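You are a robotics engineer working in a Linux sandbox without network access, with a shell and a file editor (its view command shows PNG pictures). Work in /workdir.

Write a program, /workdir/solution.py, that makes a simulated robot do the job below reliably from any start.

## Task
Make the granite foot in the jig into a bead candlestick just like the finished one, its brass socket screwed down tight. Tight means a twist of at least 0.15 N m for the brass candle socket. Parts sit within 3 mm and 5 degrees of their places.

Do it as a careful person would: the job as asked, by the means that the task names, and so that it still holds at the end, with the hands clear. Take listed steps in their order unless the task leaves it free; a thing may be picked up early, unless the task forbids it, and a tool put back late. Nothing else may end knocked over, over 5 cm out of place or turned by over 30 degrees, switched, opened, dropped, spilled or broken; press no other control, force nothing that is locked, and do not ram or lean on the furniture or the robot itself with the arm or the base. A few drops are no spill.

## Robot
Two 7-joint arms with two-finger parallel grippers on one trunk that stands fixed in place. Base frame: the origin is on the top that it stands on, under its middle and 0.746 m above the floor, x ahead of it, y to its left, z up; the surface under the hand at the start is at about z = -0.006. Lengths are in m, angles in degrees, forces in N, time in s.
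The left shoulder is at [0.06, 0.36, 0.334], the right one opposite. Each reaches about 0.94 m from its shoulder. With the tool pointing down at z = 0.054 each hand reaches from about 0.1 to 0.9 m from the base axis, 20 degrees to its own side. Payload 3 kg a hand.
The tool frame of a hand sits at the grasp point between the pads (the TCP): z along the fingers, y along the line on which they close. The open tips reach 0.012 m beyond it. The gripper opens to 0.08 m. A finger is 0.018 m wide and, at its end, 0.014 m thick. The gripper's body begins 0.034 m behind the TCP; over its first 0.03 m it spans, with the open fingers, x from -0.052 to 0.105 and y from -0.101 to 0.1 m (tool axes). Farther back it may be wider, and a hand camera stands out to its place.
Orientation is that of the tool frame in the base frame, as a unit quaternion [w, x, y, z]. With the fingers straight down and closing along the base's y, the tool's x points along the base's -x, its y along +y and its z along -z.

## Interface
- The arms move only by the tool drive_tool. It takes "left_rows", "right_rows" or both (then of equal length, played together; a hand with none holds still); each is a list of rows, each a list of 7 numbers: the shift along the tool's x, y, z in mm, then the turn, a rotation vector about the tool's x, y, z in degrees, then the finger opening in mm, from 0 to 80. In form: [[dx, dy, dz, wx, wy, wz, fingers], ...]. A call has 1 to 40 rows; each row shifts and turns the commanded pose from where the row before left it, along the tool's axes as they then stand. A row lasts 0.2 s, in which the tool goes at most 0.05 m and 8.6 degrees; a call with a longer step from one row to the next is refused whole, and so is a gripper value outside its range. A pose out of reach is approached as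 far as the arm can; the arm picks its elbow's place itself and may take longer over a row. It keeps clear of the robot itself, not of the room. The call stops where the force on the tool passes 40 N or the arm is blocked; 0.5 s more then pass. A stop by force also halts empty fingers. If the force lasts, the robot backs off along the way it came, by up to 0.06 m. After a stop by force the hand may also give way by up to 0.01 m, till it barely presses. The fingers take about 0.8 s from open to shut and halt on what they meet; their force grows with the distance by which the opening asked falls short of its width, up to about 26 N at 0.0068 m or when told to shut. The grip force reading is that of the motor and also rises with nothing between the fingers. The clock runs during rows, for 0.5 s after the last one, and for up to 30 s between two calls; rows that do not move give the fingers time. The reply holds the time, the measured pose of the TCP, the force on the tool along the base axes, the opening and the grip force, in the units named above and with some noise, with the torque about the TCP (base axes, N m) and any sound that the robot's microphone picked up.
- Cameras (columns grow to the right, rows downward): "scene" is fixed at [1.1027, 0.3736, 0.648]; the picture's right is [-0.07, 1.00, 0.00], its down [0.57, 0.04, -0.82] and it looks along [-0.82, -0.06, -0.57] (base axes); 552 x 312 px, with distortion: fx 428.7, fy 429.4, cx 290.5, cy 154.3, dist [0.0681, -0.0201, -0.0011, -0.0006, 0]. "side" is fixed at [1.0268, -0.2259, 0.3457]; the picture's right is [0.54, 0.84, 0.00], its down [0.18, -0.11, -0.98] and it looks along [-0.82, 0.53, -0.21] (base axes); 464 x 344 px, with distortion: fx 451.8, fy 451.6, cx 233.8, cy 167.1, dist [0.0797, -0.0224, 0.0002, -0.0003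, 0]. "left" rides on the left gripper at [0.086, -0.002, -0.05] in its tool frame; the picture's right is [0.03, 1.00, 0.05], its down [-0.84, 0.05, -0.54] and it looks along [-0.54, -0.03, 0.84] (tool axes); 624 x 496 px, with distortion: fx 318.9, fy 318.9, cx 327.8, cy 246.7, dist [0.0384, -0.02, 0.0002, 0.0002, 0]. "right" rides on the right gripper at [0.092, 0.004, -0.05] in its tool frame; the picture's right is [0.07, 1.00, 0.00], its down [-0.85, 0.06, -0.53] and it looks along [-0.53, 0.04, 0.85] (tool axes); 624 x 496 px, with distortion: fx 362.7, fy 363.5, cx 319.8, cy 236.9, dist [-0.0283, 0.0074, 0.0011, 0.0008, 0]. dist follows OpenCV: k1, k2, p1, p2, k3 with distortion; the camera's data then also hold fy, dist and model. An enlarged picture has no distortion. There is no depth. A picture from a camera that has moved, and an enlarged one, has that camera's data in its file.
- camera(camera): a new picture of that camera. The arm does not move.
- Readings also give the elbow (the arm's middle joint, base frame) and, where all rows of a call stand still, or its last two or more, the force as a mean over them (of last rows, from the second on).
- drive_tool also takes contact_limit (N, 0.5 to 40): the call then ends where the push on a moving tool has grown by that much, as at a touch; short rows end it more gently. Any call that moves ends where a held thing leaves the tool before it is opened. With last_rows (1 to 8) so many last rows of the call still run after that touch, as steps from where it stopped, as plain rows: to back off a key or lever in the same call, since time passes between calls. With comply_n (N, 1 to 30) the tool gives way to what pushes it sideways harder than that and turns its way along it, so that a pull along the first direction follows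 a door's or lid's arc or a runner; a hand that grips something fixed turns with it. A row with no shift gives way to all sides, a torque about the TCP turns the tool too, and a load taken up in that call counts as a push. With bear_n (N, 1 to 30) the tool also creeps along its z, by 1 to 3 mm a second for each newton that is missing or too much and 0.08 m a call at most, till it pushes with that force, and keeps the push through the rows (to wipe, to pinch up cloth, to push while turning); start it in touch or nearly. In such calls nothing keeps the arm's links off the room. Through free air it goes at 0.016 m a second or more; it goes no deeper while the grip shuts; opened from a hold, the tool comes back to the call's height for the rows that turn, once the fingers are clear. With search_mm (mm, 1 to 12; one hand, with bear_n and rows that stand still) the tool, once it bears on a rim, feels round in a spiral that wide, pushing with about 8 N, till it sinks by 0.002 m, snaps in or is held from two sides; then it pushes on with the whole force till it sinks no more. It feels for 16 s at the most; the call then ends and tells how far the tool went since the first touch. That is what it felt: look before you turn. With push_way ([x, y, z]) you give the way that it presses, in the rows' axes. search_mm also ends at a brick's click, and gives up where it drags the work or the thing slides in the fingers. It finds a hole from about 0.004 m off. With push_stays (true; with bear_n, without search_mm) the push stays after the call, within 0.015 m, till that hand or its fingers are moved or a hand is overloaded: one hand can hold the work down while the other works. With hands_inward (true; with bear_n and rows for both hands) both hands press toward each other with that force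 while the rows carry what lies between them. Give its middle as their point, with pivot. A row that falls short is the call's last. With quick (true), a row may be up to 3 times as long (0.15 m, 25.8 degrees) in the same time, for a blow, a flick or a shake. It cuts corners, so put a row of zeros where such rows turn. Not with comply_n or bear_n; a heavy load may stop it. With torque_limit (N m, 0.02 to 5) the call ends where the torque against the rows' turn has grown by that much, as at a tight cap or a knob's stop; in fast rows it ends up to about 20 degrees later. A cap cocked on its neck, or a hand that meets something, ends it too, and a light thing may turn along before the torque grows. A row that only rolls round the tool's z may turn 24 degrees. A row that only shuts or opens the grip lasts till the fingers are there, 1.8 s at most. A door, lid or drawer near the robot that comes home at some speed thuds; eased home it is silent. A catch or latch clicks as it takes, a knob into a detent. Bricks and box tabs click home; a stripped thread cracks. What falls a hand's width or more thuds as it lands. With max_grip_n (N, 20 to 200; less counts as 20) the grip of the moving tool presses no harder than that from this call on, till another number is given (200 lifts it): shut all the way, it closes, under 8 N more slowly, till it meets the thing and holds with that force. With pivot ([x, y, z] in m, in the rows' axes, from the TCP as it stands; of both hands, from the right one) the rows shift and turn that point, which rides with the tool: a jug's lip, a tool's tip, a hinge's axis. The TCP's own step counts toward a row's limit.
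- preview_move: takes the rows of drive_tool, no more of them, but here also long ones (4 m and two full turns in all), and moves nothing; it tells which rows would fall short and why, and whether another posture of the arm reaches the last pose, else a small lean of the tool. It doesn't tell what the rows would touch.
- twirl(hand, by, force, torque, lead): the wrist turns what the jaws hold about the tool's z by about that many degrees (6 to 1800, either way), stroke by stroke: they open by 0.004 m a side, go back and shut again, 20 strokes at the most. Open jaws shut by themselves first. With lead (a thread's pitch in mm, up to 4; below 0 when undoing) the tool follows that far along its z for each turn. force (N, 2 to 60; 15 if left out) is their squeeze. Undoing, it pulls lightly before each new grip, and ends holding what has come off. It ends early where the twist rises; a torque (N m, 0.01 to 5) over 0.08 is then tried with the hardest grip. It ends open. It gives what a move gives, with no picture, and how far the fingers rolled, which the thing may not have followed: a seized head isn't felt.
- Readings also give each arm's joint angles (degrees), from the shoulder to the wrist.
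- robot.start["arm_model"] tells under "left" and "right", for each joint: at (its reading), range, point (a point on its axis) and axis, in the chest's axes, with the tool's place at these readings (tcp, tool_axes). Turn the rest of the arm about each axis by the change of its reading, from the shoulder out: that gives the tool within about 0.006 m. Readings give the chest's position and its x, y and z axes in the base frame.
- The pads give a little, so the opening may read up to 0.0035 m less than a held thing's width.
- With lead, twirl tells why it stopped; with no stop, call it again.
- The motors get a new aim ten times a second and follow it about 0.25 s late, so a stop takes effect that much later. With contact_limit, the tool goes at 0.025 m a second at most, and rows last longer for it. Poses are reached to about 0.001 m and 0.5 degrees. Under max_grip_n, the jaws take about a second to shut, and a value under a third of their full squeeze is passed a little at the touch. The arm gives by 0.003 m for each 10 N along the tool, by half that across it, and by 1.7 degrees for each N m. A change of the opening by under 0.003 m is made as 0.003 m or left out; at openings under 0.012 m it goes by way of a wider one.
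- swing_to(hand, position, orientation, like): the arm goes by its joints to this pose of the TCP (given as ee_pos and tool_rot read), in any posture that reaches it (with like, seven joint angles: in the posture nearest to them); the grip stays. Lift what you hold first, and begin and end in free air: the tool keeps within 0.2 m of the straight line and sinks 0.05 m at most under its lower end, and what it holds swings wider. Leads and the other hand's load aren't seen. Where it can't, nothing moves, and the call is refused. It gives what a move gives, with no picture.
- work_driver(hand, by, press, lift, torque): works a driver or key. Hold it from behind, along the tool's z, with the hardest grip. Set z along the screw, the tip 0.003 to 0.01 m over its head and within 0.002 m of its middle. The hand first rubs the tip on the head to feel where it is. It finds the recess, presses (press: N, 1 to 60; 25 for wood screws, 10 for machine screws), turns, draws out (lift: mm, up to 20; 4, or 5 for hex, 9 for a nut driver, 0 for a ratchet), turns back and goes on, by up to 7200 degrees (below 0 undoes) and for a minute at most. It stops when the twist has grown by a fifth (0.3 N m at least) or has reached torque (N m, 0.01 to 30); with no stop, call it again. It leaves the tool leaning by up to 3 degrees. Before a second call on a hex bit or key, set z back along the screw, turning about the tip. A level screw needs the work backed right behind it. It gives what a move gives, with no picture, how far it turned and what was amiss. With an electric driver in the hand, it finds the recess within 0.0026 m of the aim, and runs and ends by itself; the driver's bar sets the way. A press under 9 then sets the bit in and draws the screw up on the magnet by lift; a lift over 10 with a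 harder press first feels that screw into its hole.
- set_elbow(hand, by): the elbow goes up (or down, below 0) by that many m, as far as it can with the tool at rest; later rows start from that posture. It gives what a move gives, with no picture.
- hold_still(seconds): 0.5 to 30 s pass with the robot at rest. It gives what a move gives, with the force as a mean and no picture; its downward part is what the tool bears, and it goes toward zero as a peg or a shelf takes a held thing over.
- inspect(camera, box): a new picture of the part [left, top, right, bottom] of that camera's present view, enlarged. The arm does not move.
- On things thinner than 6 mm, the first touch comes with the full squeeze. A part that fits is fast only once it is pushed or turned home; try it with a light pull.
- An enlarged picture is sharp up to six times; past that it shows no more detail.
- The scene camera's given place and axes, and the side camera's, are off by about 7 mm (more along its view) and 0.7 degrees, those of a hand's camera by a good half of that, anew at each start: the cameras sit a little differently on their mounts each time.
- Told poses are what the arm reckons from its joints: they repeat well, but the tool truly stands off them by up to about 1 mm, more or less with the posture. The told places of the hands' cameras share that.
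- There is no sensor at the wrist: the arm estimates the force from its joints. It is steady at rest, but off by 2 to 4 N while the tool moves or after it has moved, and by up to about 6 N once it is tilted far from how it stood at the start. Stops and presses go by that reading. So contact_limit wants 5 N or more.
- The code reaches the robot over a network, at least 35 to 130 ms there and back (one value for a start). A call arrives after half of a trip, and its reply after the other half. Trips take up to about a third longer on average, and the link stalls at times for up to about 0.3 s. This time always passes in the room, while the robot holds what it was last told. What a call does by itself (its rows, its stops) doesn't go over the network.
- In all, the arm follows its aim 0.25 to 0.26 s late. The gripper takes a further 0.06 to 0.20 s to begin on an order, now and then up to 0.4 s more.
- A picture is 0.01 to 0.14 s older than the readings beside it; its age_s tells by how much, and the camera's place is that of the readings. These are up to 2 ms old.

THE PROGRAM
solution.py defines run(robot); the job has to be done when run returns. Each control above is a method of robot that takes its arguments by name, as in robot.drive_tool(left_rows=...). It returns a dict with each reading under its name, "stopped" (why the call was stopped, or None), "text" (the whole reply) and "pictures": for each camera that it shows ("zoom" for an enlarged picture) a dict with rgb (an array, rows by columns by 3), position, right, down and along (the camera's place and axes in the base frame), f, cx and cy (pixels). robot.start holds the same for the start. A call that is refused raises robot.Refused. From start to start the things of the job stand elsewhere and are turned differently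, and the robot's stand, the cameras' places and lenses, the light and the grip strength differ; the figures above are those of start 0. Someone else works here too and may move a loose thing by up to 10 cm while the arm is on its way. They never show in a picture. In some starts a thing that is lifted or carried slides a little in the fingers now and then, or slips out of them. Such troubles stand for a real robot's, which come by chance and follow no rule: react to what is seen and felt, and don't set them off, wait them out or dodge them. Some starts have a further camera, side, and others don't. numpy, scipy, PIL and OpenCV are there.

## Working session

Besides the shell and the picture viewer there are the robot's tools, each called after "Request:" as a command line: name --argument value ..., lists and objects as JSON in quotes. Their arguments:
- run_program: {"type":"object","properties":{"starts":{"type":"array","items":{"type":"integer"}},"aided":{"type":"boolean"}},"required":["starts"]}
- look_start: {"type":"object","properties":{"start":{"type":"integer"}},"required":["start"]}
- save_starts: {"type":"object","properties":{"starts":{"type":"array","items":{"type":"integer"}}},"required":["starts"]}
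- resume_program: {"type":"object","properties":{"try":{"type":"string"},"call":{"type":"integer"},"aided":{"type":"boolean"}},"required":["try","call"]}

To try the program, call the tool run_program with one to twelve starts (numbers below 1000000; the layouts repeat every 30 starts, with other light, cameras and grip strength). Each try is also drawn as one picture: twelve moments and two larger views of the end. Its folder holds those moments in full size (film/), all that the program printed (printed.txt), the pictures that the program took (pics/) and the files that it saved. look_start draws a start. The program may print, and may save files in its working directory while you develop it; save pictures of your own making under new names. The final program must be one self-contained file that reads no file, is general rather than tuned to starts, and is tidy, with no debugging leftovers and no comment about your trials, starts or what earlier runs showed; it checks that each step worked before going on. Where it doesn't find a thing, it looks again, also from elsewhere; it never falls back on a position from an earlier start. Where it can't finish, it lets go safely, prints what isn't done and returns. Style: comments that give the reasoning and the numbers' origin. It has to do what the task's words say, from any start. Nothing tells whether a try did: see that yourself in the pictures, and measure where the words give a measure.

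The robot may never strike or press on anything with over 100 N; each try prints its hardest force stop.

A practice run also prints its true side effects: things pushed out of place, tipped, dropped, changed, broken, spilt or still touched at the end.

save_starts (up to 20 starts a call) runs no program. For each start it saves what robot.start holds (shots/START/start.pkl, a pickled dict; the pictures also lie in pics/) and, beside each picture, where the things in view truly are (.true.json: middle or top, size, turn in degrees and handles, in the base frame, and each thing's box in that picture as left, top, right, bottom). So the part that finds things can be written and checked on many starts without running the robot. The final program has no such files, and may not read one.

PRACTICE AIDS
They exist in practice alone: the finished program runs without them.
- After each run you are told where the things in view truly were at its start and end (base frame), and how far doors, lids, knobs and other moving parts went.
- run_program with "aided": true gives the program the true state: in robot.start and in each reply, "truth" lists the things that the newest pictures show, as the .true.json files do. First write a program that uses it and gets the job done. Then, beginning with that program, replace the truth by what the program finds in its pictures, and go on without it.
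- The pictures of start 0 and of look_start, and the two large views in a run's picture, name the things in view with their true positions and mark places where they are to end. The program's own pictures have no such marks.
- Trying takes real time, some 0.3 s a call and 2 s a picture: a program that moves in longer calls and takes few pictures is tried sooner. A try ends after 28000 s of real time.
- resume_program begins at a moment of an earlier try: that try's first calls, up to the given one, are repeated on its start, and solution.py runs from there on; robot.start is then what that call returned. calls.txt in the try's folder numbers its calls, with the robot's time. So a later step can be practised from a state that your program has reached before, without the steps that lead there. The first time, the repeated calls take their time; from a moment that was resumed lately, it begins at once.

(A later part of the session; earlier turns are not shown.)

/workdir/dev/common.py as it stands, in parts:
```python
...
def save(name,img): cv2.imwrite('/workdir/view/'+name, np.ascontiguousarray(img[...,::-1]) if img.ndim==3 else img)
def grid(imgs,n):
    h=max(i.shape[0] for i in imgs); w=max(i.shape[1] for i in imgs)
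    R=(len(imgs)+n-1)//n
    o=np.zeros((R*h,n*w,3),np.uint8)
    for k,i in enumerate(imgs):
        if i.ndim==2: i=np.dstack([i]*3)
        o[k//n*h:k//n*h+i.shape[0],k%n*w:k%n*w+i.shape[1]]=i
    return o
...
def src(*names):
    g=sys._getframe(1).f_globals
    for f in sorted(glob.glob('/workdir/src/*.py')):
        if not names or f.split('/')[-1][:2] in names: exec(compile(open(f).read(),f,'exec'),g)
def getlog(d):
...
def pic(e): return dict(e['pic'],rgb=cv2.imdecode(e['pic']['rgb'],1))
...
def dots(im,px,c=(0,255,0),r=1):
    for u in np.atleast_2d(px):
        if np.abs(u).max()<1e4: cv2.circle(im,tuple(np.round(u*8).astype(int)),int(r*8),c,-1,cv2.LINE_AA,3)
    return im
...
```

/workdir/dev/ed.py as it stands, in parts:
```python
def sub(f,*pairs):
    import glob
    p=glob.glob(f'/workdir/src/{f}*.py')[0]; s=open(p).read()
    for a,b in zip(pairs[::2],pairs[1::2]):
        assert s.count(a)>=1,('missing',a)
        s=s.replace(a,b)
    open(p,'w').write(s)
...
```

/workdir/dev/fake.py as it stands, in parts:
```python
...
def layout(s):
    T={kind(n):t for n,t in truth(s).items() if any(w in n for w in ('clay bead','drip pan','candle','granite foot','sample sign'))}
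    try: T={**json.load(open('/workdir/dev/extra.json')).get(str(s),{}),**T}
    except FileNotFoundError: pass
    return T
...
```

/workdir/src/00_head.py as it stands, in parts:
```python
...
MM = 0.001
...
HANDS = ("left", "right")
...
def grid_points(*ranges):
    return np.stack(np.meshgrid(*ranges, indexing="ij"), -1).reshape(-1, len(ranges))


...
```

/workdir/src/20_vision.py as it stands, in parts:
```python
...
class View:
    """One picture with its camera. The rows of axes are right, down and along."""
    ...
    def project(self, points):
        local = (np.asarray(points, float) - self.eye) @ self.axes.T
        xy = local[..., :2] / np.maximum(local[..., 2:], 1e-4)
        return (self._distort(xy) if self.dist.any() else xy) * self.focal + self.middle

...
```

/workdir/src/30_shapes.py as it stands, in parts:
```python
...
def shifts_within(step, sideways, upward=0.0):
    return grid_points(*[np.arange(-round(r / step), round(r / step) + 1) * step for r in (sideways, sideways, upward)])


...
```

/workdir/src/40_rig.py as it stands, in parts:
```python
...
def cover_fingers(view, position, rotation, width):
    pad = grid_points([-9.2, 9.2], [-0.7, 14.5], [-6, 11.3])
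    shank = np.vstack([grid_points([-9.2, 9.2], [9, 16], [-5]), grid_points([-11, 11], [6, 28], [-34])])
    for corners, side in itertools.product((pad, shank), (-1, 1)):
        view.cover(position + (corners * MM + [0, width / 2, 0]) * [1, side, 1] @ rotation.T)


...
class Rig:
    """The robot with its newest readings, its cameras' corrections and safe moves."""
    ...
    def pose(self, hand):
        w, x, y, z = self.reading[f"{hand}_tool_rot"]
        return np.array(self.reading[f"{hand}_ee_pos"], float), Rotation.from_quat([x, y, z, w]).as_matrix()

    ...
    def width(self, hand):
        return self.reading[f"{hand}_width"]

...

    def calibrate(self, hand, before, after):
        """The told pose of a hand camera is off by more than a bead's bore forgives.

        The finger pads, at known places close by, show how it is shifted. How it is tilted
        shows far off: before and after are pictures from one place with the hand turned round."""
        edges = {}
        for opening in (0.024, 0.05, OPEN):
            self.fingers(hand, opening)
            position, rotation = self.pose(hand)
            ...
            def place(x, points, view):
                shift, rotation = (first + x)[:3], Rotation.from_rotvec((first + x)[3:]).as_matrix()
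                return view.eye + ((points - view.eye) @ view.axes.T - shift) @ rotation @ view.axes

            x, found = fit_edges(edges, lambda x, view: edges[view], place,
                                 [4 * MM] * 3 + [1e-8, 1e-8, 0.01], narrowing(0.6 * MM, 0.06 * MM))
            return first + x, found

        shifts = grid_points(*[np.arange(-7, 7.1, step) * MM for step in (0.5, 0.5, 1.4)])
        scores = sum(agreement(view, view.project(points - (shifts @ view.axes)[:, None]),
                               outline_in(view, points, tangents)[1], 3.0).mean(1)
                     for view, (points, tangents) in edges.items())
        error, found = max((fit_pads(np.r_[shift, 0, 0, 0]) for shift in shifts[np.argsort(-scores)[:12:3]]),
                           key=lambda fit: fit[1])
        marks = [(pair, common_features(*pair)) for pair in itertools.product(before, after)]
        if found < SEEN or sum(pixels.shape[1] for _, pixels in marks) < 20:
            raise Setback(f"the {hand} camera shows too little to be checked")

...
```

View /workdir/view/a.png

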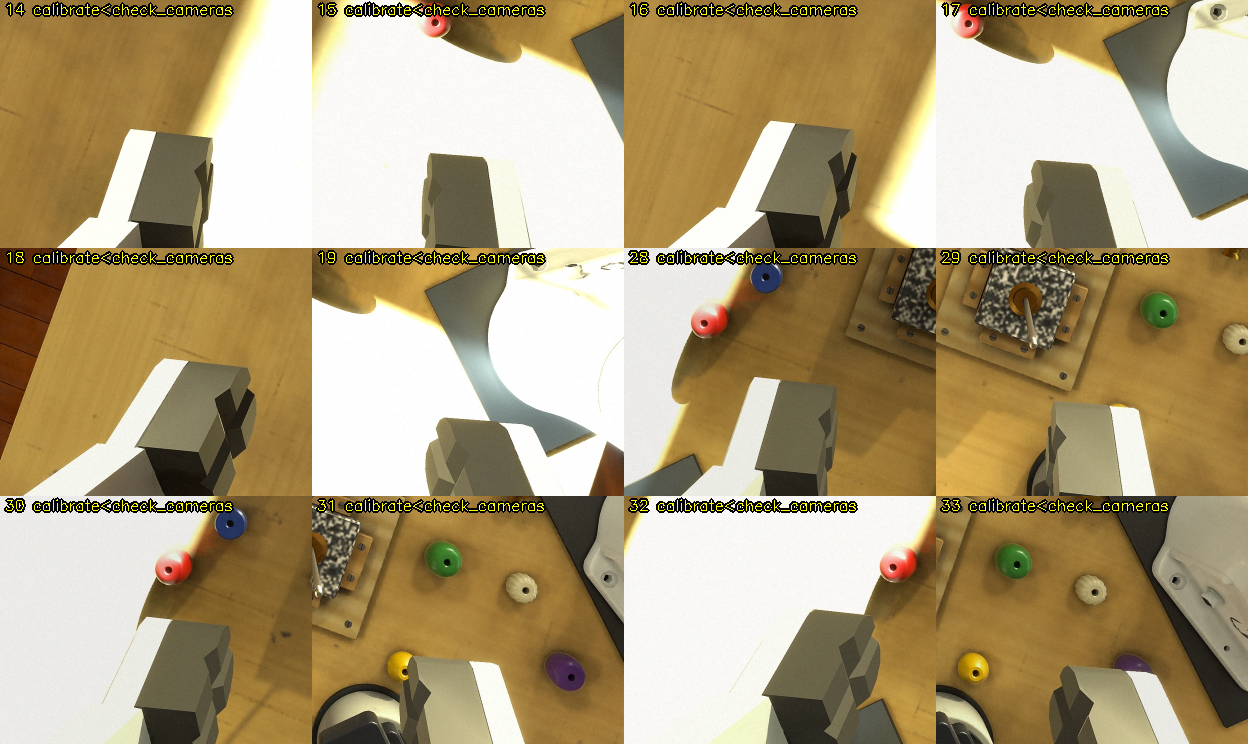

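View /workdir/view/b.png

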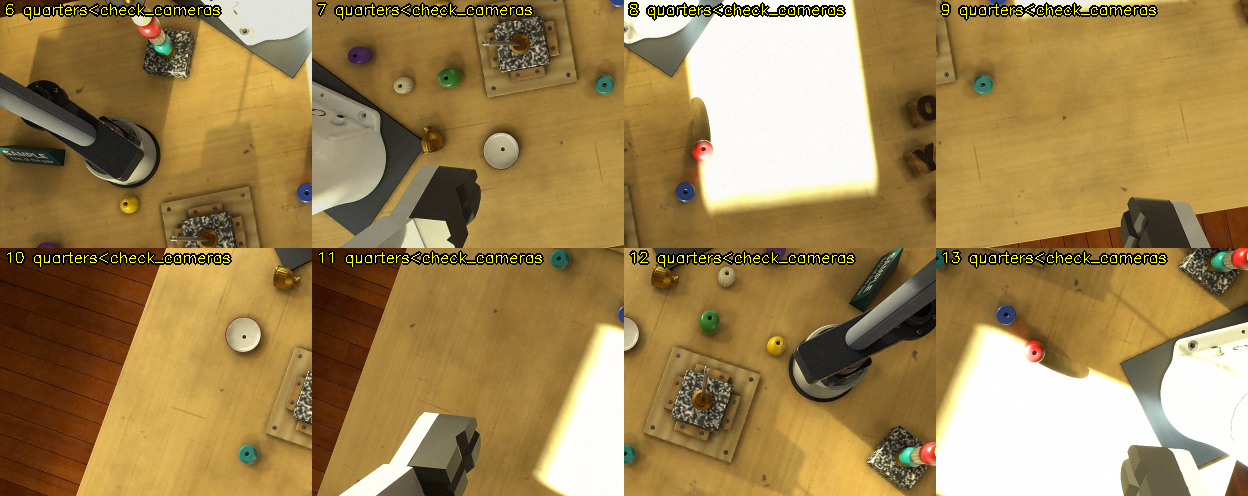

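```bash
cd /workdir && cat src/20_vision.py src/30_shapes.py src/35_find.py
```

```text
# ---------------------------------------------------------------------------
# Pictures and edge fitting
# ---------------------------------------------------------------------------

class View:
    """One picture with its camera. The rows of axes are right, down and along."""

    def __init__(self, picture, mount_error=(0,) * 6):
        self.rgb = np.ascontiguousarray(picture["rgb"], np.uint8)
        self.told_eye = np.array(picture["position"], float)
        self.told_axes = Rotation.from_matrix([picture["right"], picture["down"], picture["along"]]).as_matrix()
        self.correct(np.array(mount_error, float))
        self.focal = np.array([picture["f"], picture.get("fy") or picture["f"]], float)
        self.middle = np.array([picture["cx"], picture["cy"]], float)
        dist = picture.get("dist")
        self.dist = np.zeros(5) if dist is None else np.array(dist, float)
        self.size = np.array(self.rgb.shape[1::-1])
        self.covered = np.zeros(self.rgb.shape[:2], np.uint8)
        self._edges = {}

    def correct(self, mount_error):
        """mount_error is a shift and a rotation vector, both in the camera's told axes."""
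        self.eye = self.told_eye + mount_error[:3] @ self.told_axes
        self.axes = Rotation.from_rotvec(mount_error[3:]).as_matrix().T @ self.told_axes

    def _distort(self, xy):
        k1, k2, p1, p2, k3 = self.dist
        x, y = xy[..., 0], xy[..., 1]
        r2 = np.minimum(x * x + y * y, 2.0)     # the polynomial folds back far outside the picture
        gain = 1 + r2 * (k1 + r2 * (k2 + r2 * k3))
        return np.stack([x * gain + 2 * p1 * x * y + p2 * (r2 + 2 * x * x),
                         y * gain + p1 * (r2 + 2 * y * y) + 2 * p2 * x * y], -1)

    def project(self, points):
        local = (np.asarray(points, float) - self.eye) @ self.axes.T
        xy = local[..., :2] / np.maximum(local[..., 2:], 1e-4)
        return (self._distort(xy) if self.dist.any() else xy) * self.focal + self.middle

    def rays(self, pixels):
        seen = (np.asarray(pixels, float) - self.middle) / self.focal
        xy = seen.copy()
        for _ in range(6):
            xy += seen - self._distort(xy)
        return unit(np.concatenate([xy, np.ones_like(xy[..., :1])], -1) @ self.axes)

    def on_level(self, pixels, z):
        """Where the rays through these pixels meet the horizontal plane at height z."""
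        rays = self.rays(pixels)
        return self.eye + rays * ((z - self.eye[2]) / np.minimum(rays[..., 2:], -1e-3))

    def holds(self, pixels, border=2):
        return np.all((pixels >= border) & (pixels <= self.size - 1 - border), -1)

    def cover(self, corners):
        """Mark what a convex thing in front of the camera hides."""
        hull = cv2.convexHull(np.clip(self.project(corners), -9000, 9000).astype(np.int32))
        cv2.fillConvexPoly(self.covered, hull, 1)

    def shows(self, points):
        pixels = self.project(points)
        return self.holds(pixels) & (sample(self.covered, pixels) == 0)

    def pixels_per_metre(self, point):
        return self.focal[0] / max((np.asarray(point) - self.eye) @ self.axes[2], 1e-3)

    def colours(self, points):
        return sample(self.rgb, self.project(points)).astype(float)

    def edges(self, blur):
        """Per pixel: cosine and sine of twice the edge normal's angle, and the edge's strength.
        Doubling the angle drops the edge's sign, which depends on light and background."""
        if blur not in self._edges:
            # The square root evens out contrast between shade and sunlight.
            image = cv2.GaussianBlur(np.sqrt(self.rgb.astype(np.float32) + 12), (0, 0), blur)
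            gx = cv2.Scharr(image, -1, 1, 0) * (blur / 32)
            gy = cv2.Scharr(image, -1, 0, 1) * (blur / 32)
            c, s = (gx * gx - gy * gy).sum(2), 2 * (gx * gy).sum(2)
            power = np.hypot(c, s) + 1e-9
            self._edges[blur] = np.dstack([c / power, s / power, np.sqrt(power)])
        return self._edges[blur]


FAINT_EDGE = 0.12       # strength of a step of about four grey levels, a little over the grain


def sample(image, pixels):
    """Bilinear samples of an image at pixel places of any shape."""
    flat = np.asarray(pixels, np.float32).reshape(-1, 2)
    padded = np.resize(flat, (len(flat) // 1024 + 1, 1024, 2))     # remap wants a modest 2-D map
    values = cv2.remap(image, padded, None, cv2.INTER_LINEAR)
    return values.reshape(-1, *image.shape[2:])[:len(flat)].reshape(*pixels.shape[:-1], *image.shape[2:])


def outline_in(view, points, tangents):
    """Pixels and picture normals of model edges."""
    pixels = view.project(points)
    along = unit(view.project(points + 1e-4 * tangents) - pixels)
    return pixels, along[..., ::-1] * [1, -1]


def alignment(view, pixels, normals, blur):
    """How well the picture's edges run along the model's (-1 to 1), and their strength."""
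    found = sample(view.edges(blur), pixels)
    nx, ny = normals[..., 0], normals[..., 1]
    return found[..., 0] * (nx * nx - ny * ny) + found[..., 1] * 2 * nx * ny, found[..., 2]


def agreement(view, pixels, normals, blur):
    """Support for each point of an outline: near 1 on the real thing, about 0 on clutter or a bare top."""
    aligned, strength = alignment(view, pixels, normals, blur)
    return aligned ** 3 * strength ** 2 / (strength ** 2 + FAINT_EDGE ** 2)


def by_sector(pixels, values):
    """Means of values along an outline, for each sixth of the way round it."""
    if len(pixels) < 12:
        return []
    sectors = np.arctan2(*(pixels - pixels.mean(0)).T) // (np.pi / 3)
    return [values[..., sectors == sector].mean(-1) for sector in np.unique(sectors) if (sectors == sector).sum() > 2]


def all_round(sectors, floor):
    """Their geometric mean: one strong edge, or a match in one picture of two, then counts for little."""
    return np.exp(np.log(np.maximum(sectors, 0) + floor).mean(0)) - floor


def nearest_edges(view, pixels, normals, reach):
    """Offset along each normal to the like-running edges within about reach pixels,
    and a weight (0 to 1) that says how surely there is one."""
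    blur = 1.0 if reach < 3 else 1.6
    step = max(0.5, reach / 8)
    offsets = np.arange(-2.5 * reach - step, 2.5 * reach + 1.5 * step, step)
    places = pixels[:, None] + offsets[:, None] * normals[:, None]
    aligned, strength = alignment(view, places, normals[:, None], blur)
    before, here, after = strength[:, :-2], strength[:, 1:-1], strength[:, 2:]
    peak = (here > before) & (here >= after) & view.holds(places[:, 1:-1])
    at = offsets[1:-1] + step * np.clip(0.5 * (after - before) / (2 * here - before - after + 1e-9), -0.5, 0.5)
    weight = (peak * np.maximum(aligned[:, 1:-1], 0) ** 4 * here ** 2 / (here ** 2 + FAINT_EDGE ** 2)
              * np.exp(-0.5 * (at / reach) ** 2))
    share = weight ** 2
    return (share * at).sum(1) / (share.sum(1) + 1e-12), weight.max(1)


def fit_edges(views, model, place, spread, reaches):
    """Pull a model's edges onto those of the pictures (Gauss-Newton with a narrowing search).

    model(x, view) gives the visible edge points and tangents in the model's own frame and
    place(x, points, view) puts them into the room. The parameters x start at zero, with spread as
    their prior standard deviation. reaches are the search widths in metres, one per round.
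    Returns x and the share of the outline that was found."""
    spread = np.asarray(spread, float)
    x, found = np.zeros(len(spread)), 0.0
    for reach in reaches:
        normal_matrix, pull, sectors = np.eye(len(x)), -x / spread, []
        for view in views:
            own, tangents = model(x, view)
            if len(own) == 0:
                continue
            points = place(x, own, view)
            pixels, normals = outline_in(view, points, place(x, own + tangents, view) - points)
            width = max(0.9, reach * view.pixels_per_metre(points.mean(0)))
            offset, weight = nearest_edges(view, pixels, normals, width)
            slopes = np.column_stack([
                ((view.project(place(x + nudge, own, view)) - pixels) * normals).sum(1) / 0.01
                for nudge in np.diag(spread * 0.01)])
            trust = weight / (0.7 * width) ** 2
            normal_matrix += slopes.T @ (slopes * trust[:, None])
            pull += slopes.T @ (offset * trust)
            sectors += by_sector(pixels, weight)
        if not sectors:
            return x, 0.0
        x, found = x + spread * np.linalg.solve(normal_matrix, pull), all_round(sectors, 0.02)
    return x, found


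def narrowing(first, last):
    """Search widths that shrink by about a third per round, with a repeat at the end."""
    rounds = max(2, int(np.log(first / last) / np.log(1.45)) + 2)
    return [*np.geomspace(first, last, rounds), last]




def common_features(first, second):
    """Pixels in two pictures from above that show the same small marks."""
    sift = cv2.SIFT_create(600, contrastThreshold=0.02)
    keys, descriptions = zip(*(sift.detectAndCompute(view.rgb, None) for view in (first, second)))
    if not all(keys):
        return np.zeros((2, 0, 2))
    matches = cv2.BFMatcher(crossCheck=True).match(*descriptions)
    pixels = np.array([[keys[0][m.queryIdx].pt for m in matches], [keys[1][m.trainIdx].pt for m in matches]])
    return pixels[:, np.linalg.norm(first.on_level(pixels[0], 0) - second.on_level(pixels[1], 0), axis=1) < 0.04]


# ---------------------------------------------------------------------------
# The parts, as bodies of revolution
# ---------------------------------------------------------------------------

class Shape:
    """A turned part. Its profile is a list of (radius, height) in mm that runs from the bore
    outward along the underside, up the outside and back in along the top."""

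    CELL = 0.1 * MM

    def __init__(self, profile):
        self.profile = np.array(profile, float) * MM
        self.radius, self.height = self.profile.max(0)
        self.runs = np.diff(self.profile, axis=0)
        self.normals = unit(self.runs[:, ::-1] * [1, -1])
        cells = np.round(self.profile / self.CELL).astype(np.int32) + [0, 2]
        filled = cv2.fillPoly(np.zeros(cells.max(0)[::-1] + 3, np.uint8), [cells], 1)
        self.solid = cv2.erode(filled, np.ones((5, 5), np.uint8))   # so that a grazing ray counts as free

    def stretched(self, factor):
        return Shape(self.profile / MM * [1, factor])

    def visible(self, points, eye):
        steps = np.linspace(0.07, 1, 40)[:, None] ** 2 * 2.5 * max(self.radius, 0.01)
        path = points[:, None] + steps * unit(eye - points)[:, None]
        cells = np.stack([path[..., 2] / self.CELL + 2.5, np.hypot(path[..., 0], path[..., 1]) / self.CELL + 0.5], -1)
        rows, columns = np.clip(cells.astype(int), 0, np.array(self.solid.shape) - 1).T
        return ~self.solid[rows, columns].any(0)

    def edges(self, eye):
        """Points and tangents of the outline and the sharp rims as seen from eye (own frame)."""
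        points, tangents, spacing = [], [], min(1.2 * MM, self.radius / 7)
        for (r, z), before, after in zip(self.profile[1:-1], self.normals, self.normals[1:]):
            angles = np.linspace(0, 2 * np.pi, int(2 * np.pi * r / spacing) + 8, endpoint=False)
            out = np.column_stack([np.cos(angles), np.sin(angles), 0 * angles])
            to_eye = np.column_stack([out @ eye - r, np.full(len(out), eye[2] - z)])
            faces = to_eye @ before > 0, to_eye @ after > 0
            shown = faces[0] | faces[1] if before @ after < 0.82 else faces[0] ^ faces[1]
            points.append(out[shown] * r + z * UP)
            tangents.append(out[shown][:, [1, 0, 2]] * [-1, 1, 0])
        for (r, z), run, normal in zip(self.profile, self.runs, self.normals):
            grazing = (normal[0] * r - normal[1] * (eye[2] - z)) / (normal[0] * np.hypot(*eye[:2]) + 1e-12)
            count = round(np.linalg.norm(run) / spacing)
            for side in (-1, 1) if abs(grazing) < 1 and count else ():
                angle = np.arctan2(eye[1], eye[0]) + side * np.arccos(grazing)
                plane = np.array([[np.cos(angle), np.sin(angle), 0], UP])
                points.append(([r, z] + (np.arange(count)[:, None] + 0.5) / count * run) @ plane)
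                tangents.append(np.tile(unit(run) @ plane, (count, 1)))
        points, tangents = np.concatenate(points), np.concatenate(tangents)
        seen = np.flatnonzero(self.visible(points, eye))
        # Rims seen edge-on pile up on one line, which must not count several times.
        cells = np.floor(unit(points[seen] - eye) @ frame_about(eye)[:, :2] * np.linalg.norm(eye) / (0.8 * spacing))
        seen = seen[np.sort(np.unique(cells @ [1, 1e4], return_index=True)[1])]
        return points[seen], tangents[seen]

    def surface(self, eye, spacing=2.5 * MM):
        """Points spread over the part of the surface that faces eye."""
        points = []
        for start, run, normal in zip(self.profile, self.runs, self.normals):
            count = round(np.linalg.norm(run) / spacing)
            for r, z in start + (np.arange(count)[:, None] + 0.5) / max(count, 1) * run:
                angles = np.arange(0, 2 * np.pi, spacing / r)
                out = np.column_stack([np.cos(angles), np.sin(angles), 0 * angles])
                ring = out * r + z * UP
                points.append(ring[((out * normal[0] + UP * normal[1]) * unit(eye - ring)).sum(1) > 0.45])
        points = np.concatenate(points)
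        return points[self.visible(points, eye)]


def bored(outside):
    """A bead's profile from its outside; every bead has the same countersunk bore."""
    height = outside[-1][1]
    return [(2.9, height / 2), (2.9, 0.9), (3.8, 0), *outside, (3.8, height), (2.9, height - 0.9), (2.9, height / 2)]


def mirrored(lower_half):
    return bored(lower_half + [(r, 2 * lower_half[-1][1] - z) for r, z in lower_half[-2::-1]])


# Outlines traced from close pictures. A set of parts may be some percent larger or smaller.
BARREL = mirrored([(10.5, 0), (13, 2.1), (14.6, 7.2), (15, 13)])
BALL = mirrored([(8.8, 0), (11, 1.1), (12.7, 2.7), (14.3, 5.6), (15.7, 10.3), (16, 14.5)])
SHAPES = {name: Shape(profile) for name, profile in {
    "teal": BARREL,
    "purple": BARREL,
    "red": BALL,
    "green": BALL,
    "yellow": mirrored([(6.4, 0), (13.4, 8), (13.9, 11)]),
    "blue": bored([(6.9, 0), (11.4, 6.2), (13.1, 10.5), (14.4, 17), (14.3, 20.5), (12.8, 22)]),
    "pan": [(2.9, 2), (2.9, 1), (3.8, 0), (10, 0), (19, 2), (26.4, 6.1), (27.8, 11), (26.7, 11), (24.7, 7.6), (19, 4.2),
            (10, 3), (2.9, 3), (2.9, 2)],
    "socket": [(0, 9), (2.4, 9), (2.6, 0.9), (3.6, 0), (8, 0), (8, 1.8), (6, 5), (6.4, 9), (11, 12.8),
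               (14, 19), (14.1, 33.9), (14.5, 34.9), (14.5, 37), (11, 37), (11, 18), (0, 18)],
    "cream": mirrored([(7.8, 0), (10.8, 2.3), (12.2, 5.7), (12.6, 10)]),
}.items()}
BEADS = [name for name in SHAPES if name not in ("pan", "socket")]
RIB_DEPTH = {"cream": 0.5 * MM}     # its outline wavers by this much round the profile
SAME_BOTH_WAYS = [name for name in BEADS if name != "blue"]

# The foot is a granite slab with a brass collar and a rod. In the jig it stands on a plate, between cleats.
SLAB_HALF, SLAB_HEIGHT = 36 * MM, 20.5 * MM
PLATE_HALF, PLATE_HEIGHT = 70 * MM, 9 * MM
CLEAT_REACH = 52 * MM
PAN_LEVEL = 146 * MM        # over the slab's underside, where the rod's thread begins
COLLAR = Shape([(0, 0), (15, 0), (15, 1.2), (10, 3.4), (10, 6.3), (0, 6.3)])
POST = Shape([*COLLAR.profile[:-1] / MM, (2.5, 6.3), (2.5, 134.9), (1.5, 136.8), (0, 136.8)])
THREAD = Shape([(0, 0), (2.45, 0), (2.45, 10.1), (1.5, 12), (0, 12)])
TIP = Shape([(2.45, 0), (2.45, 5.6), (1.5, 7.5), (0, 7.5)])     # what shows over the pan
CROWN = Shape(np.vstack([SHAPES["pan"].profile[2:11] / MM, SHAPES["socket"].profile[4:] / MM + [0, 3]]))


@dataclass
class Body:
    """A shape somewhere: middle is half way up its axis, and axis points from its bottom to its top."""
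    name: str
    shape: Shape
    middle: np.ndarray
    axis: np.ndarray
    scale: float

    @property
    def radius(self):
        return self.shape.radius * self.scale

    @property
    def height(self):
        return self.shape.height * self.scale

    def at(self, share):
        """The point on the axis at this share of the height."""
        return self.middle + (share - 0.5) * self.height * self.axis

    def placed(self, own):
        return self.at(0) + self.scale * own @ frame_about(self.axis).T

    def own(self, point):
        return (point - self.at(0)) @ frame_about(self.axis) / self.scale

    def surface(self, view):
        points = self.placed(self.shape.surface(self.own(view.eye)))
        return points[view.shows(points)]

    def moved(self, position, rotation):
        """The body, given in a frame with this pose, as it stands outside that frame."""
        return replace(self, middle=position + rotation @ self.middle, axis=rotation @ self.axis)

    def within(self, position, rotation):
        return self.moved(-position @ rotation, rotation.T)

    def outline(self, view):
        points, tangents = self.shape.edges(self.own(view.eye))
        return self.placed(points), tangents @ frame_about(self.axis).T


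def fit_body(views, body, reach, shift=(5, 5, 5), lean=0.0, grow=0.0):
    """Fit a body to pictures. shift (mm), lean (degrees) and grow are the doubts about its place,
    axis and scale. Returns the fitted body and the share of its outline that was found."""
    frame = frame_about(body.axis)

    def pose(x):
        rotation = frame @ Rotation.from_rotvec([*x[3:5], 0]).as_matrix()
        return body.middle + x[:3], rotation, body.scale + x[5]

    def model(x, view):
        middle, rotation, scale = pose(x)
        points, tangents = body.shape.edges((view.eye - middle) @ rotation / scale + centre)
        shown = view.shows(place(x, points, view))
        return points[shown], tangents[shown]

    def place(x, own, view):
        middle, rotation, scale = pose(x)
        slip = x[6:].reshape(-1, 2)[views.index(view)] @ view.axes[:2]
        return middle + scale * (own - centre) @ rotation.T + slip

    centre = body.shape.height / 2 * UP
    # The arm's errors differ between views, by about a thousandth of their distance.
    slips = [np.linalg.norm(views[0].eye - views[-1].eye) / 1000] * (2 * len(views))
    spread = np.r_[np.multiply(shift, MM), np.radians([lean, lean]), grow, slips] + 1e-8
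    x, found = fit_edges(views, model, place, spread, narrowing(reach, RIB_DEPTH.get(body.name, 0.1 * MM)))
    middle, rotation, scale = pose(x)
    return replace(body, middle=middle, axis=rotation[:, 2], scale=scale), found


def support(views, outline, shifts, step):
    """Agreement (0 to 1) of an outline with the pictures at each of many shifts, step apart."""
    sectors, in_sight = [], 0.0
    for view in views:
        points, tangents = outline(view)
        shown = view.shows(points)
        if shown.any():
            some = np.flatnonzero(shown)[::shown.sum() // 150 + 1]
            pixels, normals = outline_in(view, points[some], tangents[some])
            blur = 2.0 ** np.round(np.log2(np.clip(0.3 * step * view.pixels_per_metre(points.mean(0)), 1, 8)))
            sectors += by_sector(pixels, agreement(view, view.project(points[some] + shifts[:, None]), normals, blur))
            in_sight += shown.mean()
    # A mostly hidden outline proves little.
    return all_round(sectors, 0.1) * min(in_sight / 0.6, 1) if sectors else np.zeros(len(shifts))


SEEN, SURE = 0.22, 0.38     # shares of an outline found: chance gives about 0.1, a clear view 0.5 and more


def shifts_within(step, sideways, upward=0.0):
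    return grid_points(*[np.arange(-round(r / step), round(r / step) + 1) * step for r in (sideways, sideways, upward)])


def matches(views, guesses, step, shifts):
    """Slide each guessed body about. Yields the agreement and the body for each distinct match, best first."""
    scores = np.array([support(views, body.outline, shifts, step) for body in guesses])
    while scores.max() > -1:
        guess, shift = np.unravel_index(scores.argmax(), scores.shape)
        yield scores.max(), replace(guesses[guess], middle=guesses[guess].middle + shifts[shift])
        scores[guess, np.linalg.norm(shifts - shifts[shift], axis=1) < 2.5 * step] = -1


def locate(views, guesses, step, shifts, tries=4, **doubts):
    """Fit the few best matches: only the true one has much of its outline found to within a pixel."""
    fits = [fit_body(views, body, step, **doubts)
            for _, body in itertools.islice(matches(views, guesses, step, shifts), tries)]
    return max(fits, key=lambda fit: fit[1])


# ---------------------------------------------------------------------------
# Recognising things
# ---------------------------------------------------------------------------

# Ranges of hue (degrees) and saturation, wide enough for lamplight and daylight alike.
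COLOURS = {"teal": (143, 198, 0.3, 1), "green": (75, 135, 0.3, 1), "blue": (210, 258, 0.18, 1),
           "purple": (262, 330, 0.25, 1), "red": (345, 375, 0.5, 1), "yellow": (33, 63, 0.6, 1),
           "cream": (10, 75, 0, 0.55), "pan": (10, 75, 0, 0.48), "socket": (18, 56, 0.38, 1)}
# How a part can come to rest, as its axis' angle over the horizontal.
REST_ANGLES = {"yellow": (90, 41, 0), "blue": (90, 14, -90), "pan": (90, -90), "socket": (90, 18, 0, -90)}


def colour_likeness(name, rgb):
    hsv = cv2.cvtColor(np.float32(rgb).reshape(1, -1, 3) / 255, cv2.COLOR_RGB2HSV).reshape(np.shape(rgb))
    hue, saturation = hsv[..., 0], hsv[..., 1]
    first, last, palest, fullest = COLOURS[name]
    off_hue = np.abs((hue - (first + last) / 2 + 180) % 360 - 180) - (last - first) / 2
    off_hue = np.maximum(off_hue, 0) * np.clip(saturation / 0.1 - 1, 0, 1)      # white has no hue
    off_saturation = np.maximum(np.maximum(palest - saturation, saturation - fullest), 0)
    glare = np.sort(rgb)[..., 1] > 250       # in full sun any colour can burn out
    return np.maximum(np.exp(-(off_hue / 7) ** 2 - (off_saturation / 0.09) ** 2), 0.4 * glare)


def colour_match(views, body):
    colours = np.vstack([view.colours(body.surface(view)) for view in views])
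    return colour_likeness(body.name, colours).mean() if len(colours) else 0.0


def peaks(score, least, spacing):
    """Pixels and values of the local maxima over least, best first."""
    rows, columns = np.nonzero((score == ndimage.maximum_filter(score, int(spacing) * 2 + 1)) & (score > least))
    order = np.argsort(-score[rows, columns])
    return np.column_stack([columns, rows])[order], score[rows, columns][order]


def well_apart(scored, distance):
    """Of entries that begin with a score and a place, the best at each place."""
    kept = []
    for entry in sorted(scored, key=lambda entry: -entry[0]):
        if all(apart(entry[1], other[1]) > distance for other in kept):
            kept.append(entry)
    return kept


def pixels_per_mm(view):
    return view.pixels_per_metre(view.on_level(view.size / 2, 0.0)) * MM


def blurred(image, sigma):
    return cv2.GaussianBlur(np.float32(image), (0, 0), sigma, borderType=cv2.BORDER_CONSTANT)


def granite_places(views):
    """Where slabs of speckled stone may be, likeliest first. Little else has strong edges
    in all directions within a few mm, all over a patch as wide as a foot."""
    found = []
    for view in views:
        mm = pixels_per_mm(view)
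        gy, gx = np.gradient(blurred(np.log(view.rgb.min(2) + 20.0), 0.5 * mm) * mm)
        xx, yy, xy = (blurred(product, 2.5 * mm) for product in (gx * gx, gy * gy, gx * gy))
        weaker = np.sqrt(np.abs(xx + yy - np.hypot(xx - yy, 2 * xy)) / 2)
        pixels, shares = peaks(blurred((weaker > 0.07) & (view.covered == 0), 25 * mm), 0.3, 40 * mm)
        found += zip(shares, view.on_level(pixels, SLAB_HEIGHT))
    return [place for _, place in well_apart(found, 0.08)]


def roundness(view, radius):
    """How well the edges at about this distance from each pixel run round it."""
    mm = pixels_per_mm(view)
    half = int((radius / MM + 7) * mm)
    y, x = np.mgrid[-half:half + 1, -half:half + 1]
    ring = np.exp(-0.5 * ((np.hypot(x, y) / mm - radius / MM) / 2.2) ** 2)
    ring = ring / ring.sum() * np.exp(2j * np.arctan2(y, x))
    cosine, sine, strength = cv2.split(view.edges(1.0))
    weight = strength ** 2 / (strength ** 2 + FAINT_EDGE ** 2) * (view.covered == 0)

    def round_ring(image, kernel):
        return cv2.filter2D(image * weight, -1, kernel, borderType=cv2.BORDER_CONSTANT)

    # A straight edge that grazes the ring scores too, so what all runs one way is taken off.
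    one_way = np.hypot(round_ring(cosine, np.abs(ring)), round_ring(sine, np.abs(ring)))
    return round_ring(cosine, ring.real) + round_ring(sine, ring.imag) - 0.5 * one_way


def likely_pixels(view, name, scale):
    """The few places in a picture from above that are roundish and coloured like a part."""
    mm, radius = pixels_per_mm(view), SHAPES[name].radius * scale
    colour = blurred(colour_likeness(name, view.rgb), 0.4 * radius / MM * mm)
    return peaks(roundness(view, radius) * colour, 0.03, 12 * mm)[0][:4]


def resting_poses(name, scale, view, pixel, level, yaw_step):
    """The ways a part may lie on a surface at this level so as to show at this pixel."""
    shape = SHAPES[name]
    for angle in np.radians(REST_ANGLES.get(name, (90, 0))):
        above = scale * ((shape.profile - [0, shape.height / 2]) @ [np.cos(angle), -np.sin(angle)]).max()
        span = 1 if np.cos(angle) < 0.1 else 180 if angle == 0 and name in SAME_BOTH_WAYS else 360
        for yaw in range(0, span, yaw_step):
            yield Body(name, shape, view.on_level(pixel, level + above),
                       heading(yaw) * np.cos(angle) + UP * np.sin(angle), scale)


def square_outline(middle, half, yaw):
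    along = np.repeat([heading(yaw + more) for more in range(0, 360, 90)], 15, 0)
    return middle + half * (np.cross(along, UP) + np.tile(np.linspace(-0.9, 0.9, 15), 4)[:, None] * along), along


def locate_post(low, high, base, doubt):
    """The collar near base in the low pictures, then the threaded tip over it in the high ones.
    The polished rod between them is no use: its highlights are stronger than its outline."""
    collars = [Body("collar", COLLAR, base, UP, scale) for scale in (0.95, 1.04)]
    collar, collar_found = locate(low, collars, 1.3 * MM, shifts_within(1.3 * MM, doubt, 0.013), 8, grow=0.04)
    thread = Body("thread", THREAD, collar.at(0) + (POST.height - THREAD.height / 2) * collar.scale * UP, UP, collar.scale)
    thread, thread_found = locate(high, [thread], 0.5 * MM, shifts_within(0.5 * MM, 3 * MM, 4 * MM), 8, grow=0.02)
    scale = (thread.at(1)[2] - collar.at(0)[2]) / POST.height
    return Body("post", POST, (thread.at(1) + collar.at(0)) / 2, UP, scale), min(collar_found, thread_found)


def read_beads(views, crown, level):
    """The beads of a finished candlestick that stands at this level, from the bottom up: of all
    the orders that fill the space under its pan, the one whose colours and outlines fit best."""
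    tallness = (crown.at(0)[2] - level) / PAN_LEVEL
    shapes = {name: SHAPES[name].stretched(tallness / crown.scale) for name in BEADS}

    # The beads' flanks get about half of their light from the table, which fills most of each picture.
    tints = [np.sqrt(np.median(view.rgb, (0, 1)) + 1) for view in views]

    def rate(bead):
        colours = []
        for view, tint in zip(views, tints):
            points = bead.surface(view)
            flank = np.abs(points[:, 2] - bead.middle[2]) < 0.3 * bead.height
            seen = view.colours(points[flank & crown.shape.visible(crown.own(points), crown.own(view.eye))])
            colours += list(seen[seen.max(1) < 250] * tint.min() / tint)
        colour = colour_likeness(bead.name, colours).mean() if colours else 0.4
        return colour / 2 + support(views, bead.outline, shifts_within(MM, MM, MM), MM).max(), colour, bead

    @cache
    def rated(name, top_mm):
        middle = at_height(crown.middle, level + tallness * (top_mm * MM - SHAPES[name].height / 2))
        return max((rate(Body(name, shapes[name], middle, way_up * UP, crown.scale))
                    for way_up in ((1,) if name in SAME_BOTH_WAYS else (1, -1))), key=lambda rating: rating[0])

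    orders = []
    for names in itertools.chain(*(itertools.permutations(BEADS, count) for count in (4, 5, 6))):
        tops = SLAB_HEIGHT + COLLAR.height + np.cumsum([SHAPES[name].height for name in names])
        if abs(tops[-1] - PAN_LEVEL) < 5 * MM:
            scores, colours, beads = zip(*(rated(name, round(top / MM)) for name, top in zip(names, tops)))
            orders.append((np.mean(scores), min(colours), beads))
    (runner_up, _, _), (best, colour, beads) = sorted(orders, key=lambda order: order[0])[-2:]
    if colour < 0.2 or best < runner_up + 0.03:
        raise Setback("not every bead of the candlestick is clear")
    return beads
```

```bash
cd /workdir && cat dev/common.py; cat dev/ed.py; ls dev; grep -h "cal " runs/0{1[5-9],2*}/trace.txt | awk '{$1="";print}' | sort -u | head -60
```

```text
import pickle, json, glob, numpy as np, cv2
def load(s): return pickle.load(open(f'/workdir/shots/{s}/start.pkl','rb'))
def truth(s):
    T={}
    for f in glob.glob(f'/workdir/shots/{s}/pics/*.true.json'):
        for t in json.load(open(f))['things']:
            d=T.setdefault(t['name'],dict(t,boxes={}))
            d['boxes'][f.split('_')[-1].split('.')[0]]=t.get('box')
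    return T
def save(name,img): cv2.imwrite('/workdir/view/'+name, np.ascontiguousarray(img[...,::-1]) if img.ndim==3 else img)
def grid(imgs,n):
    h=max(i.shape[0] for i in imgs); w=max(i.shape[1] for i in imgs)
    R=(len(imgs)+n-1)//n
    o=np.zeros((R*h,n*w,3),np.uint8)
    for k,i in enumerate(imgs):
        if i.ndim==2: i=np.dstack([i]*3)
        o[k//n*h:k//n*h+i.shape[0],k%n*w:k%n*w+i.shape[1]]=i
    return o
import sys
def src(*names):
    g=sys._getframe(1).f_globals
    for f in sorted(glob.glob('/workdir/src/*.py')):
        if not names or f.split('/')[-1][:2] in names: exec(compile(open(f).read(),f,'exec'),g)
def getlog(d):
    d=sorted(glob.glob(f'/workdir/runs/{d}'))[-1]
    D=pickle.load(open(d+'/log.pkl','rb'))
    errs={}
    for e in D['log']:
        if e['err'] is not None: errs[e['hand']]=e['err']
    for e in D['log']:
        e['cal']=errs.get(e['hand'])
    return D
def pic(e): return dict(e['pic'],rgb=cv2.imdecode(e['pic']['rgb'],1))
def label(im,t,y=14): cv2.putText(im,str(t),(4,y),0,0.5,(0,0,0),3); cv2.putText(im,str(t),(4,y),0,0.5,(255,255,0),1); return im
def dots(im,px,c=(0,255,0),r=1):
    for u in np.atleast_2d(px):
        if np.abs(u).max()<1e4: cv2.circle(im,tuple(np.round(u*8).astype(int)),int(r*8),c,-1,cv2.LINE_AA,3)
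    return im
def q2R(q):
    from scipy.spatial.transform import Rotation
    return Rotation.from_quat([q[1],q[2],q[3],q[0]]).as_matrix()
def view(e,cal=True):
    g=sys._getframe(1).f_globals
    v=g['View'](pic(e),e['cal'] if cal else None); h=e['hand']; r=e['reading']
    v.pose=np.array(r[h+'_ee_pos']),q2R(r[h+'_tool_rot']); v.w=r[h+'_width']
    g['cover_fingers'](v,*v.pose,v.w); return v
def kind(n): return {'enamel':'pan','brass':'socket','granite':'foot','finished':'sample','sample':'sign'}.get(n.split()[0],n.split()[0])
def sub(f,*pairs):
    import glob
    p=glob.glob(f'/workdir/src/{f}*.py')[0]; s=open(p).read()
    for a,b in zip(pairs[::2],pairs[1::2]):
        assert s.count(a)>=1,('missing',a)
        s=s.replace(a,b)
    open(p,'w').write(s)
def fn(f,name,new):
    """replace a whole def (method or function) by new text"""
    import glob,ast
    p=glob.glob(f'/workdir/src/{f}*.py')[0]; s=open(p).read()
    n=[n for n in ast.walk(ast.parse(s)) if isinstance(n,ast.FunctionDef) and n.name==name]
    assert len(n)==1,(name,len(n)); n=n[0]
    L=s.split('\n'); a=min([n.lineno]+[d.lineno for d in n.decorator_list])-1; b=n.end_lineno
    new=new.strip('\n')
    if not new:
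        while b<len(L) and not L[b].strip(): b+=1
    L[a:b]=new.split('\n') if new else []
    open(p,'w').write('\n'.join(L))
collect1.py
collect2.py
common.py
debug.py
ed.py
extra.json
fake.py
full.py
kin0.py
lib0.py
masttest.py
padfit.py
prof.py
rb.py
rrt.py
show.py
showlog.py
sw.py
sw2.py
swingtest.py
t.py
t2.py
tr.py
why.py
why2.py
 cal left [ 1.9 3.5 -4.9 9.6 5.8 3. ]
 cal left [ 2.2 0.1 9.5 -0.2 -1.5 -1.2]
 cal left [ 3.1 -2. 0.5 0.7 0.4 -3.6]
 cal left [-0.1 3.1 -8.7 -0.2 -7.2 -2.8]
 cal left [-0.2 2.9 -8.7 -0.4 -7.5 -2.7]
 cal left [-0.6 -2.3 1.9 4.6 4.8 0. ]
 cal left [-0.9 3.6 1.8 8.2 2.2 1.7]
 cal left [-1. 3.5 2. 7.3 3.1 1.9]
 cal left [-1.2 -2.8 1.7 3.8 5.4 -0. ]
 cal left [-1.5 3.5 1.6 7.6 3.1 2.4]
 cal left [-2. -0.2 -0.4 5.5 -0.9 -2.5]
 cal left [-2.3 -1.1 4.4 -0.7 9.1 -3.1]
 cal left [-2.4 -1.2 4.5 -0.5 9.1 -1.3]
 cal left [-3.3 4.3 -1.1 7.8 9.6 -0.4]
 cal left [-3.7 -1.2 -7.7 5.1 1.3 2.1]
 cal right [ 1. 3.2 -2.4 -9.5 -2.5 -2.7]
 cal right [ 1.4 3.4 -2.1 -9.5 -3.2 -3.6]
 cal right [ 8.3 0.6 2.4 2.8 0.3 10.3]
 cal right [-0.1 -1.6 1. 5.2 -0.8 -4.3]
 cal right [-0.3 -1.5 0.9 5.6 -0.6 -6.6]
 cal right [-0.5 -2.3 0.4 3.7 3.3 9. ]
 cal right [-0.5 2.3 1. 0.3 -4.4 -4.2]
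 cal right [-0.7 3.3 3.1 7.6 1.3 2.4]
 cal right [-1.5 -0.9 3.3 -0.3 -1.6 -3.3]
 cal right [-1.6 -0.1 8. -1.2 2. -4.2]
 cal right [-1.6 1. -3.2 2.6 -0.9 -1.3]
 cal right [-1.6 3.6 2.9 5.7 1.4 0.7]
 cal right [-1.7 0.2 8. -0.5 1.3 -6.9]
 cal right [8.1 0.3 2.2 2.2 0.9 9.8]
 cal right [8.6 0.4 2.2 3.1 0.5 9.9]grep: runs/01[5-9]/trace.txt: No such file or directory
```

```bash
cd /workdir/dev && cat > cal.py <<'E'
from common import *
src()
import time
def replay(run,first):
    D=getlog(run); L=D['log']
    hand=L[first]['hand']
    rig=Rig.__new__(Rig); rig.mount_error={h:np.zeros(6) for h in HANDS}; rig.mounted={}
    for e in L[:2]:
        rig.reading=e['reading']; p,R=rig.pose(e['hand']); v=rig.mounted[e['hand']]=View(pic(e)); v.eye,v.axes=(v.eye-p)@R,v.axes@R
    it=iter(L[first:first+6]); st={'i':first}
    def fingers(h,o): rig.reading=L[st['i']]['reading']
    def close_up(h,p,r):
        e=L[st['i']]; st['i']+=1; v=View(pic(e)); cover_fingers(v,*rig.pose(h),rig.width(h)); return v
    rig.fingers=fingers; rig.close_up=close_up
    def q(a):
        out=[]
        for e in L[a:a+4]:
            rig.reading=e['reading']; v=View(pic(e)); cover_fingers(v,*rig.pose(hand),rig.width(hand)); out.append(v)
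        return out
    F=[]
    global fit_edges
    old=fit_edges
    def fe(*a):
        r=old(*a); F.append(round(r[1],2)); return r
    fit_edges=fe
    t=time.time()
    try: rig.calibrate(hand,q(first-8),q(first-4)); r=(rig.mount_error[hand]*1e3).round(1)
    except Setback as s: r='FAIL'
    fit_edges=old
    print(run.split('/')[-1],first,hand,F,r,'%.1fs'%(time.time()-t))
np.set_printoptions(suppress=True,legacy='1.25')
for run in sorted(glob.glob('/workdir/runs/'+sys.argv[1])):
    run=run.split('/')[-1]; L=getlog(run)['log']
    for i,e in enumerate(L):
        if e['tag'].startswith('calibrate') and not L[i-1]['tag'].startswith('calibrate'): replay(run,i)
E
python cal.py '024_start55'; sed -i 's/for step in (0.5, 0.5, 1.4)\])/for step in (0.5, 0.5, 1.4)])/' ../src/40_rig.py; python - <<'E'
import sys; sys.path.insert(0,'/workdir/dev')
from ed import *
sub('40','''        shifts = grid_points(*[np.arange(-7, 7.1, step) * MM for step in (0.5, 0.5, 1.4)])
''','''        shifts = shifts_within(0.5 * MM, 12 * MM, 6 * MM) * [1, 1, 3]
''')
E
python cal.py '024_start55'
```

```text
024_start55 14 right [0.21, 0.21, 0.12, 0.13] FAIL 3.2s
024_start55 28 right [0.22, 0.22, 0.22, 0.14] FAIL 3.1s
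024_start55 42 right [0.17, 0.17, 0.1, 0.18] FAIL 3.2s
024_start55 14 right [0.21, 0.21, 0.21, 0.15] FAIL 6.8s
024_start55 28 right [0.22, 0.22, 0.15, 0.22] FAIL 6.7s
024_start55 42 right [0.17, 0.17, 0.17, 0.14] FAIL 6.4s
```

```bash
cd /workdir/dev && cat > t.py <<'E'
exec(open('cal.py').read().split("np.set_printoptions")[0])
np.set_printoptions(suppress=True,legacy='1.25')
old=fit_edges; K=[]
def fit_edges(views,model,place,spread,reaches):
    x,f=old(views,model,place,spread,reaches); K.append((f,x,views,place,place.__closure__[0].cell_contents)); return x,f
replay('024_start55',28)
for k in K: print(k[0],((k[1]+k[4])*1e3).round(1))
f,x,views,place,first=max(K,key=lambda k:k[0])
ims=[]
for v,(p,t) in views.items():
    im=v.rgb.copy(); dots(im,v.project(place(x,p,v)),r=1.2); ims.append(im[200:,130:520])
save('a.png',grid(ims,3))
E
python t.py
```

```text
024_start55 28 right [0.22, 0.22, 0.15, 0.22] FAIL 6.6s
0.21901229894173013 [ 0.3  0.5 -2.3  0.  -0.   3.7]
0.21914453945404389 [ 0.3  0.5 -2.3  0.  -0.   3.7]
0.14863714886045196 [ 0.7 -0.  -3.4  0.   0.   5.5]
0.21912798587855434 [ 0.3  0.5 -2.3  0.  -0.   3.7]
```

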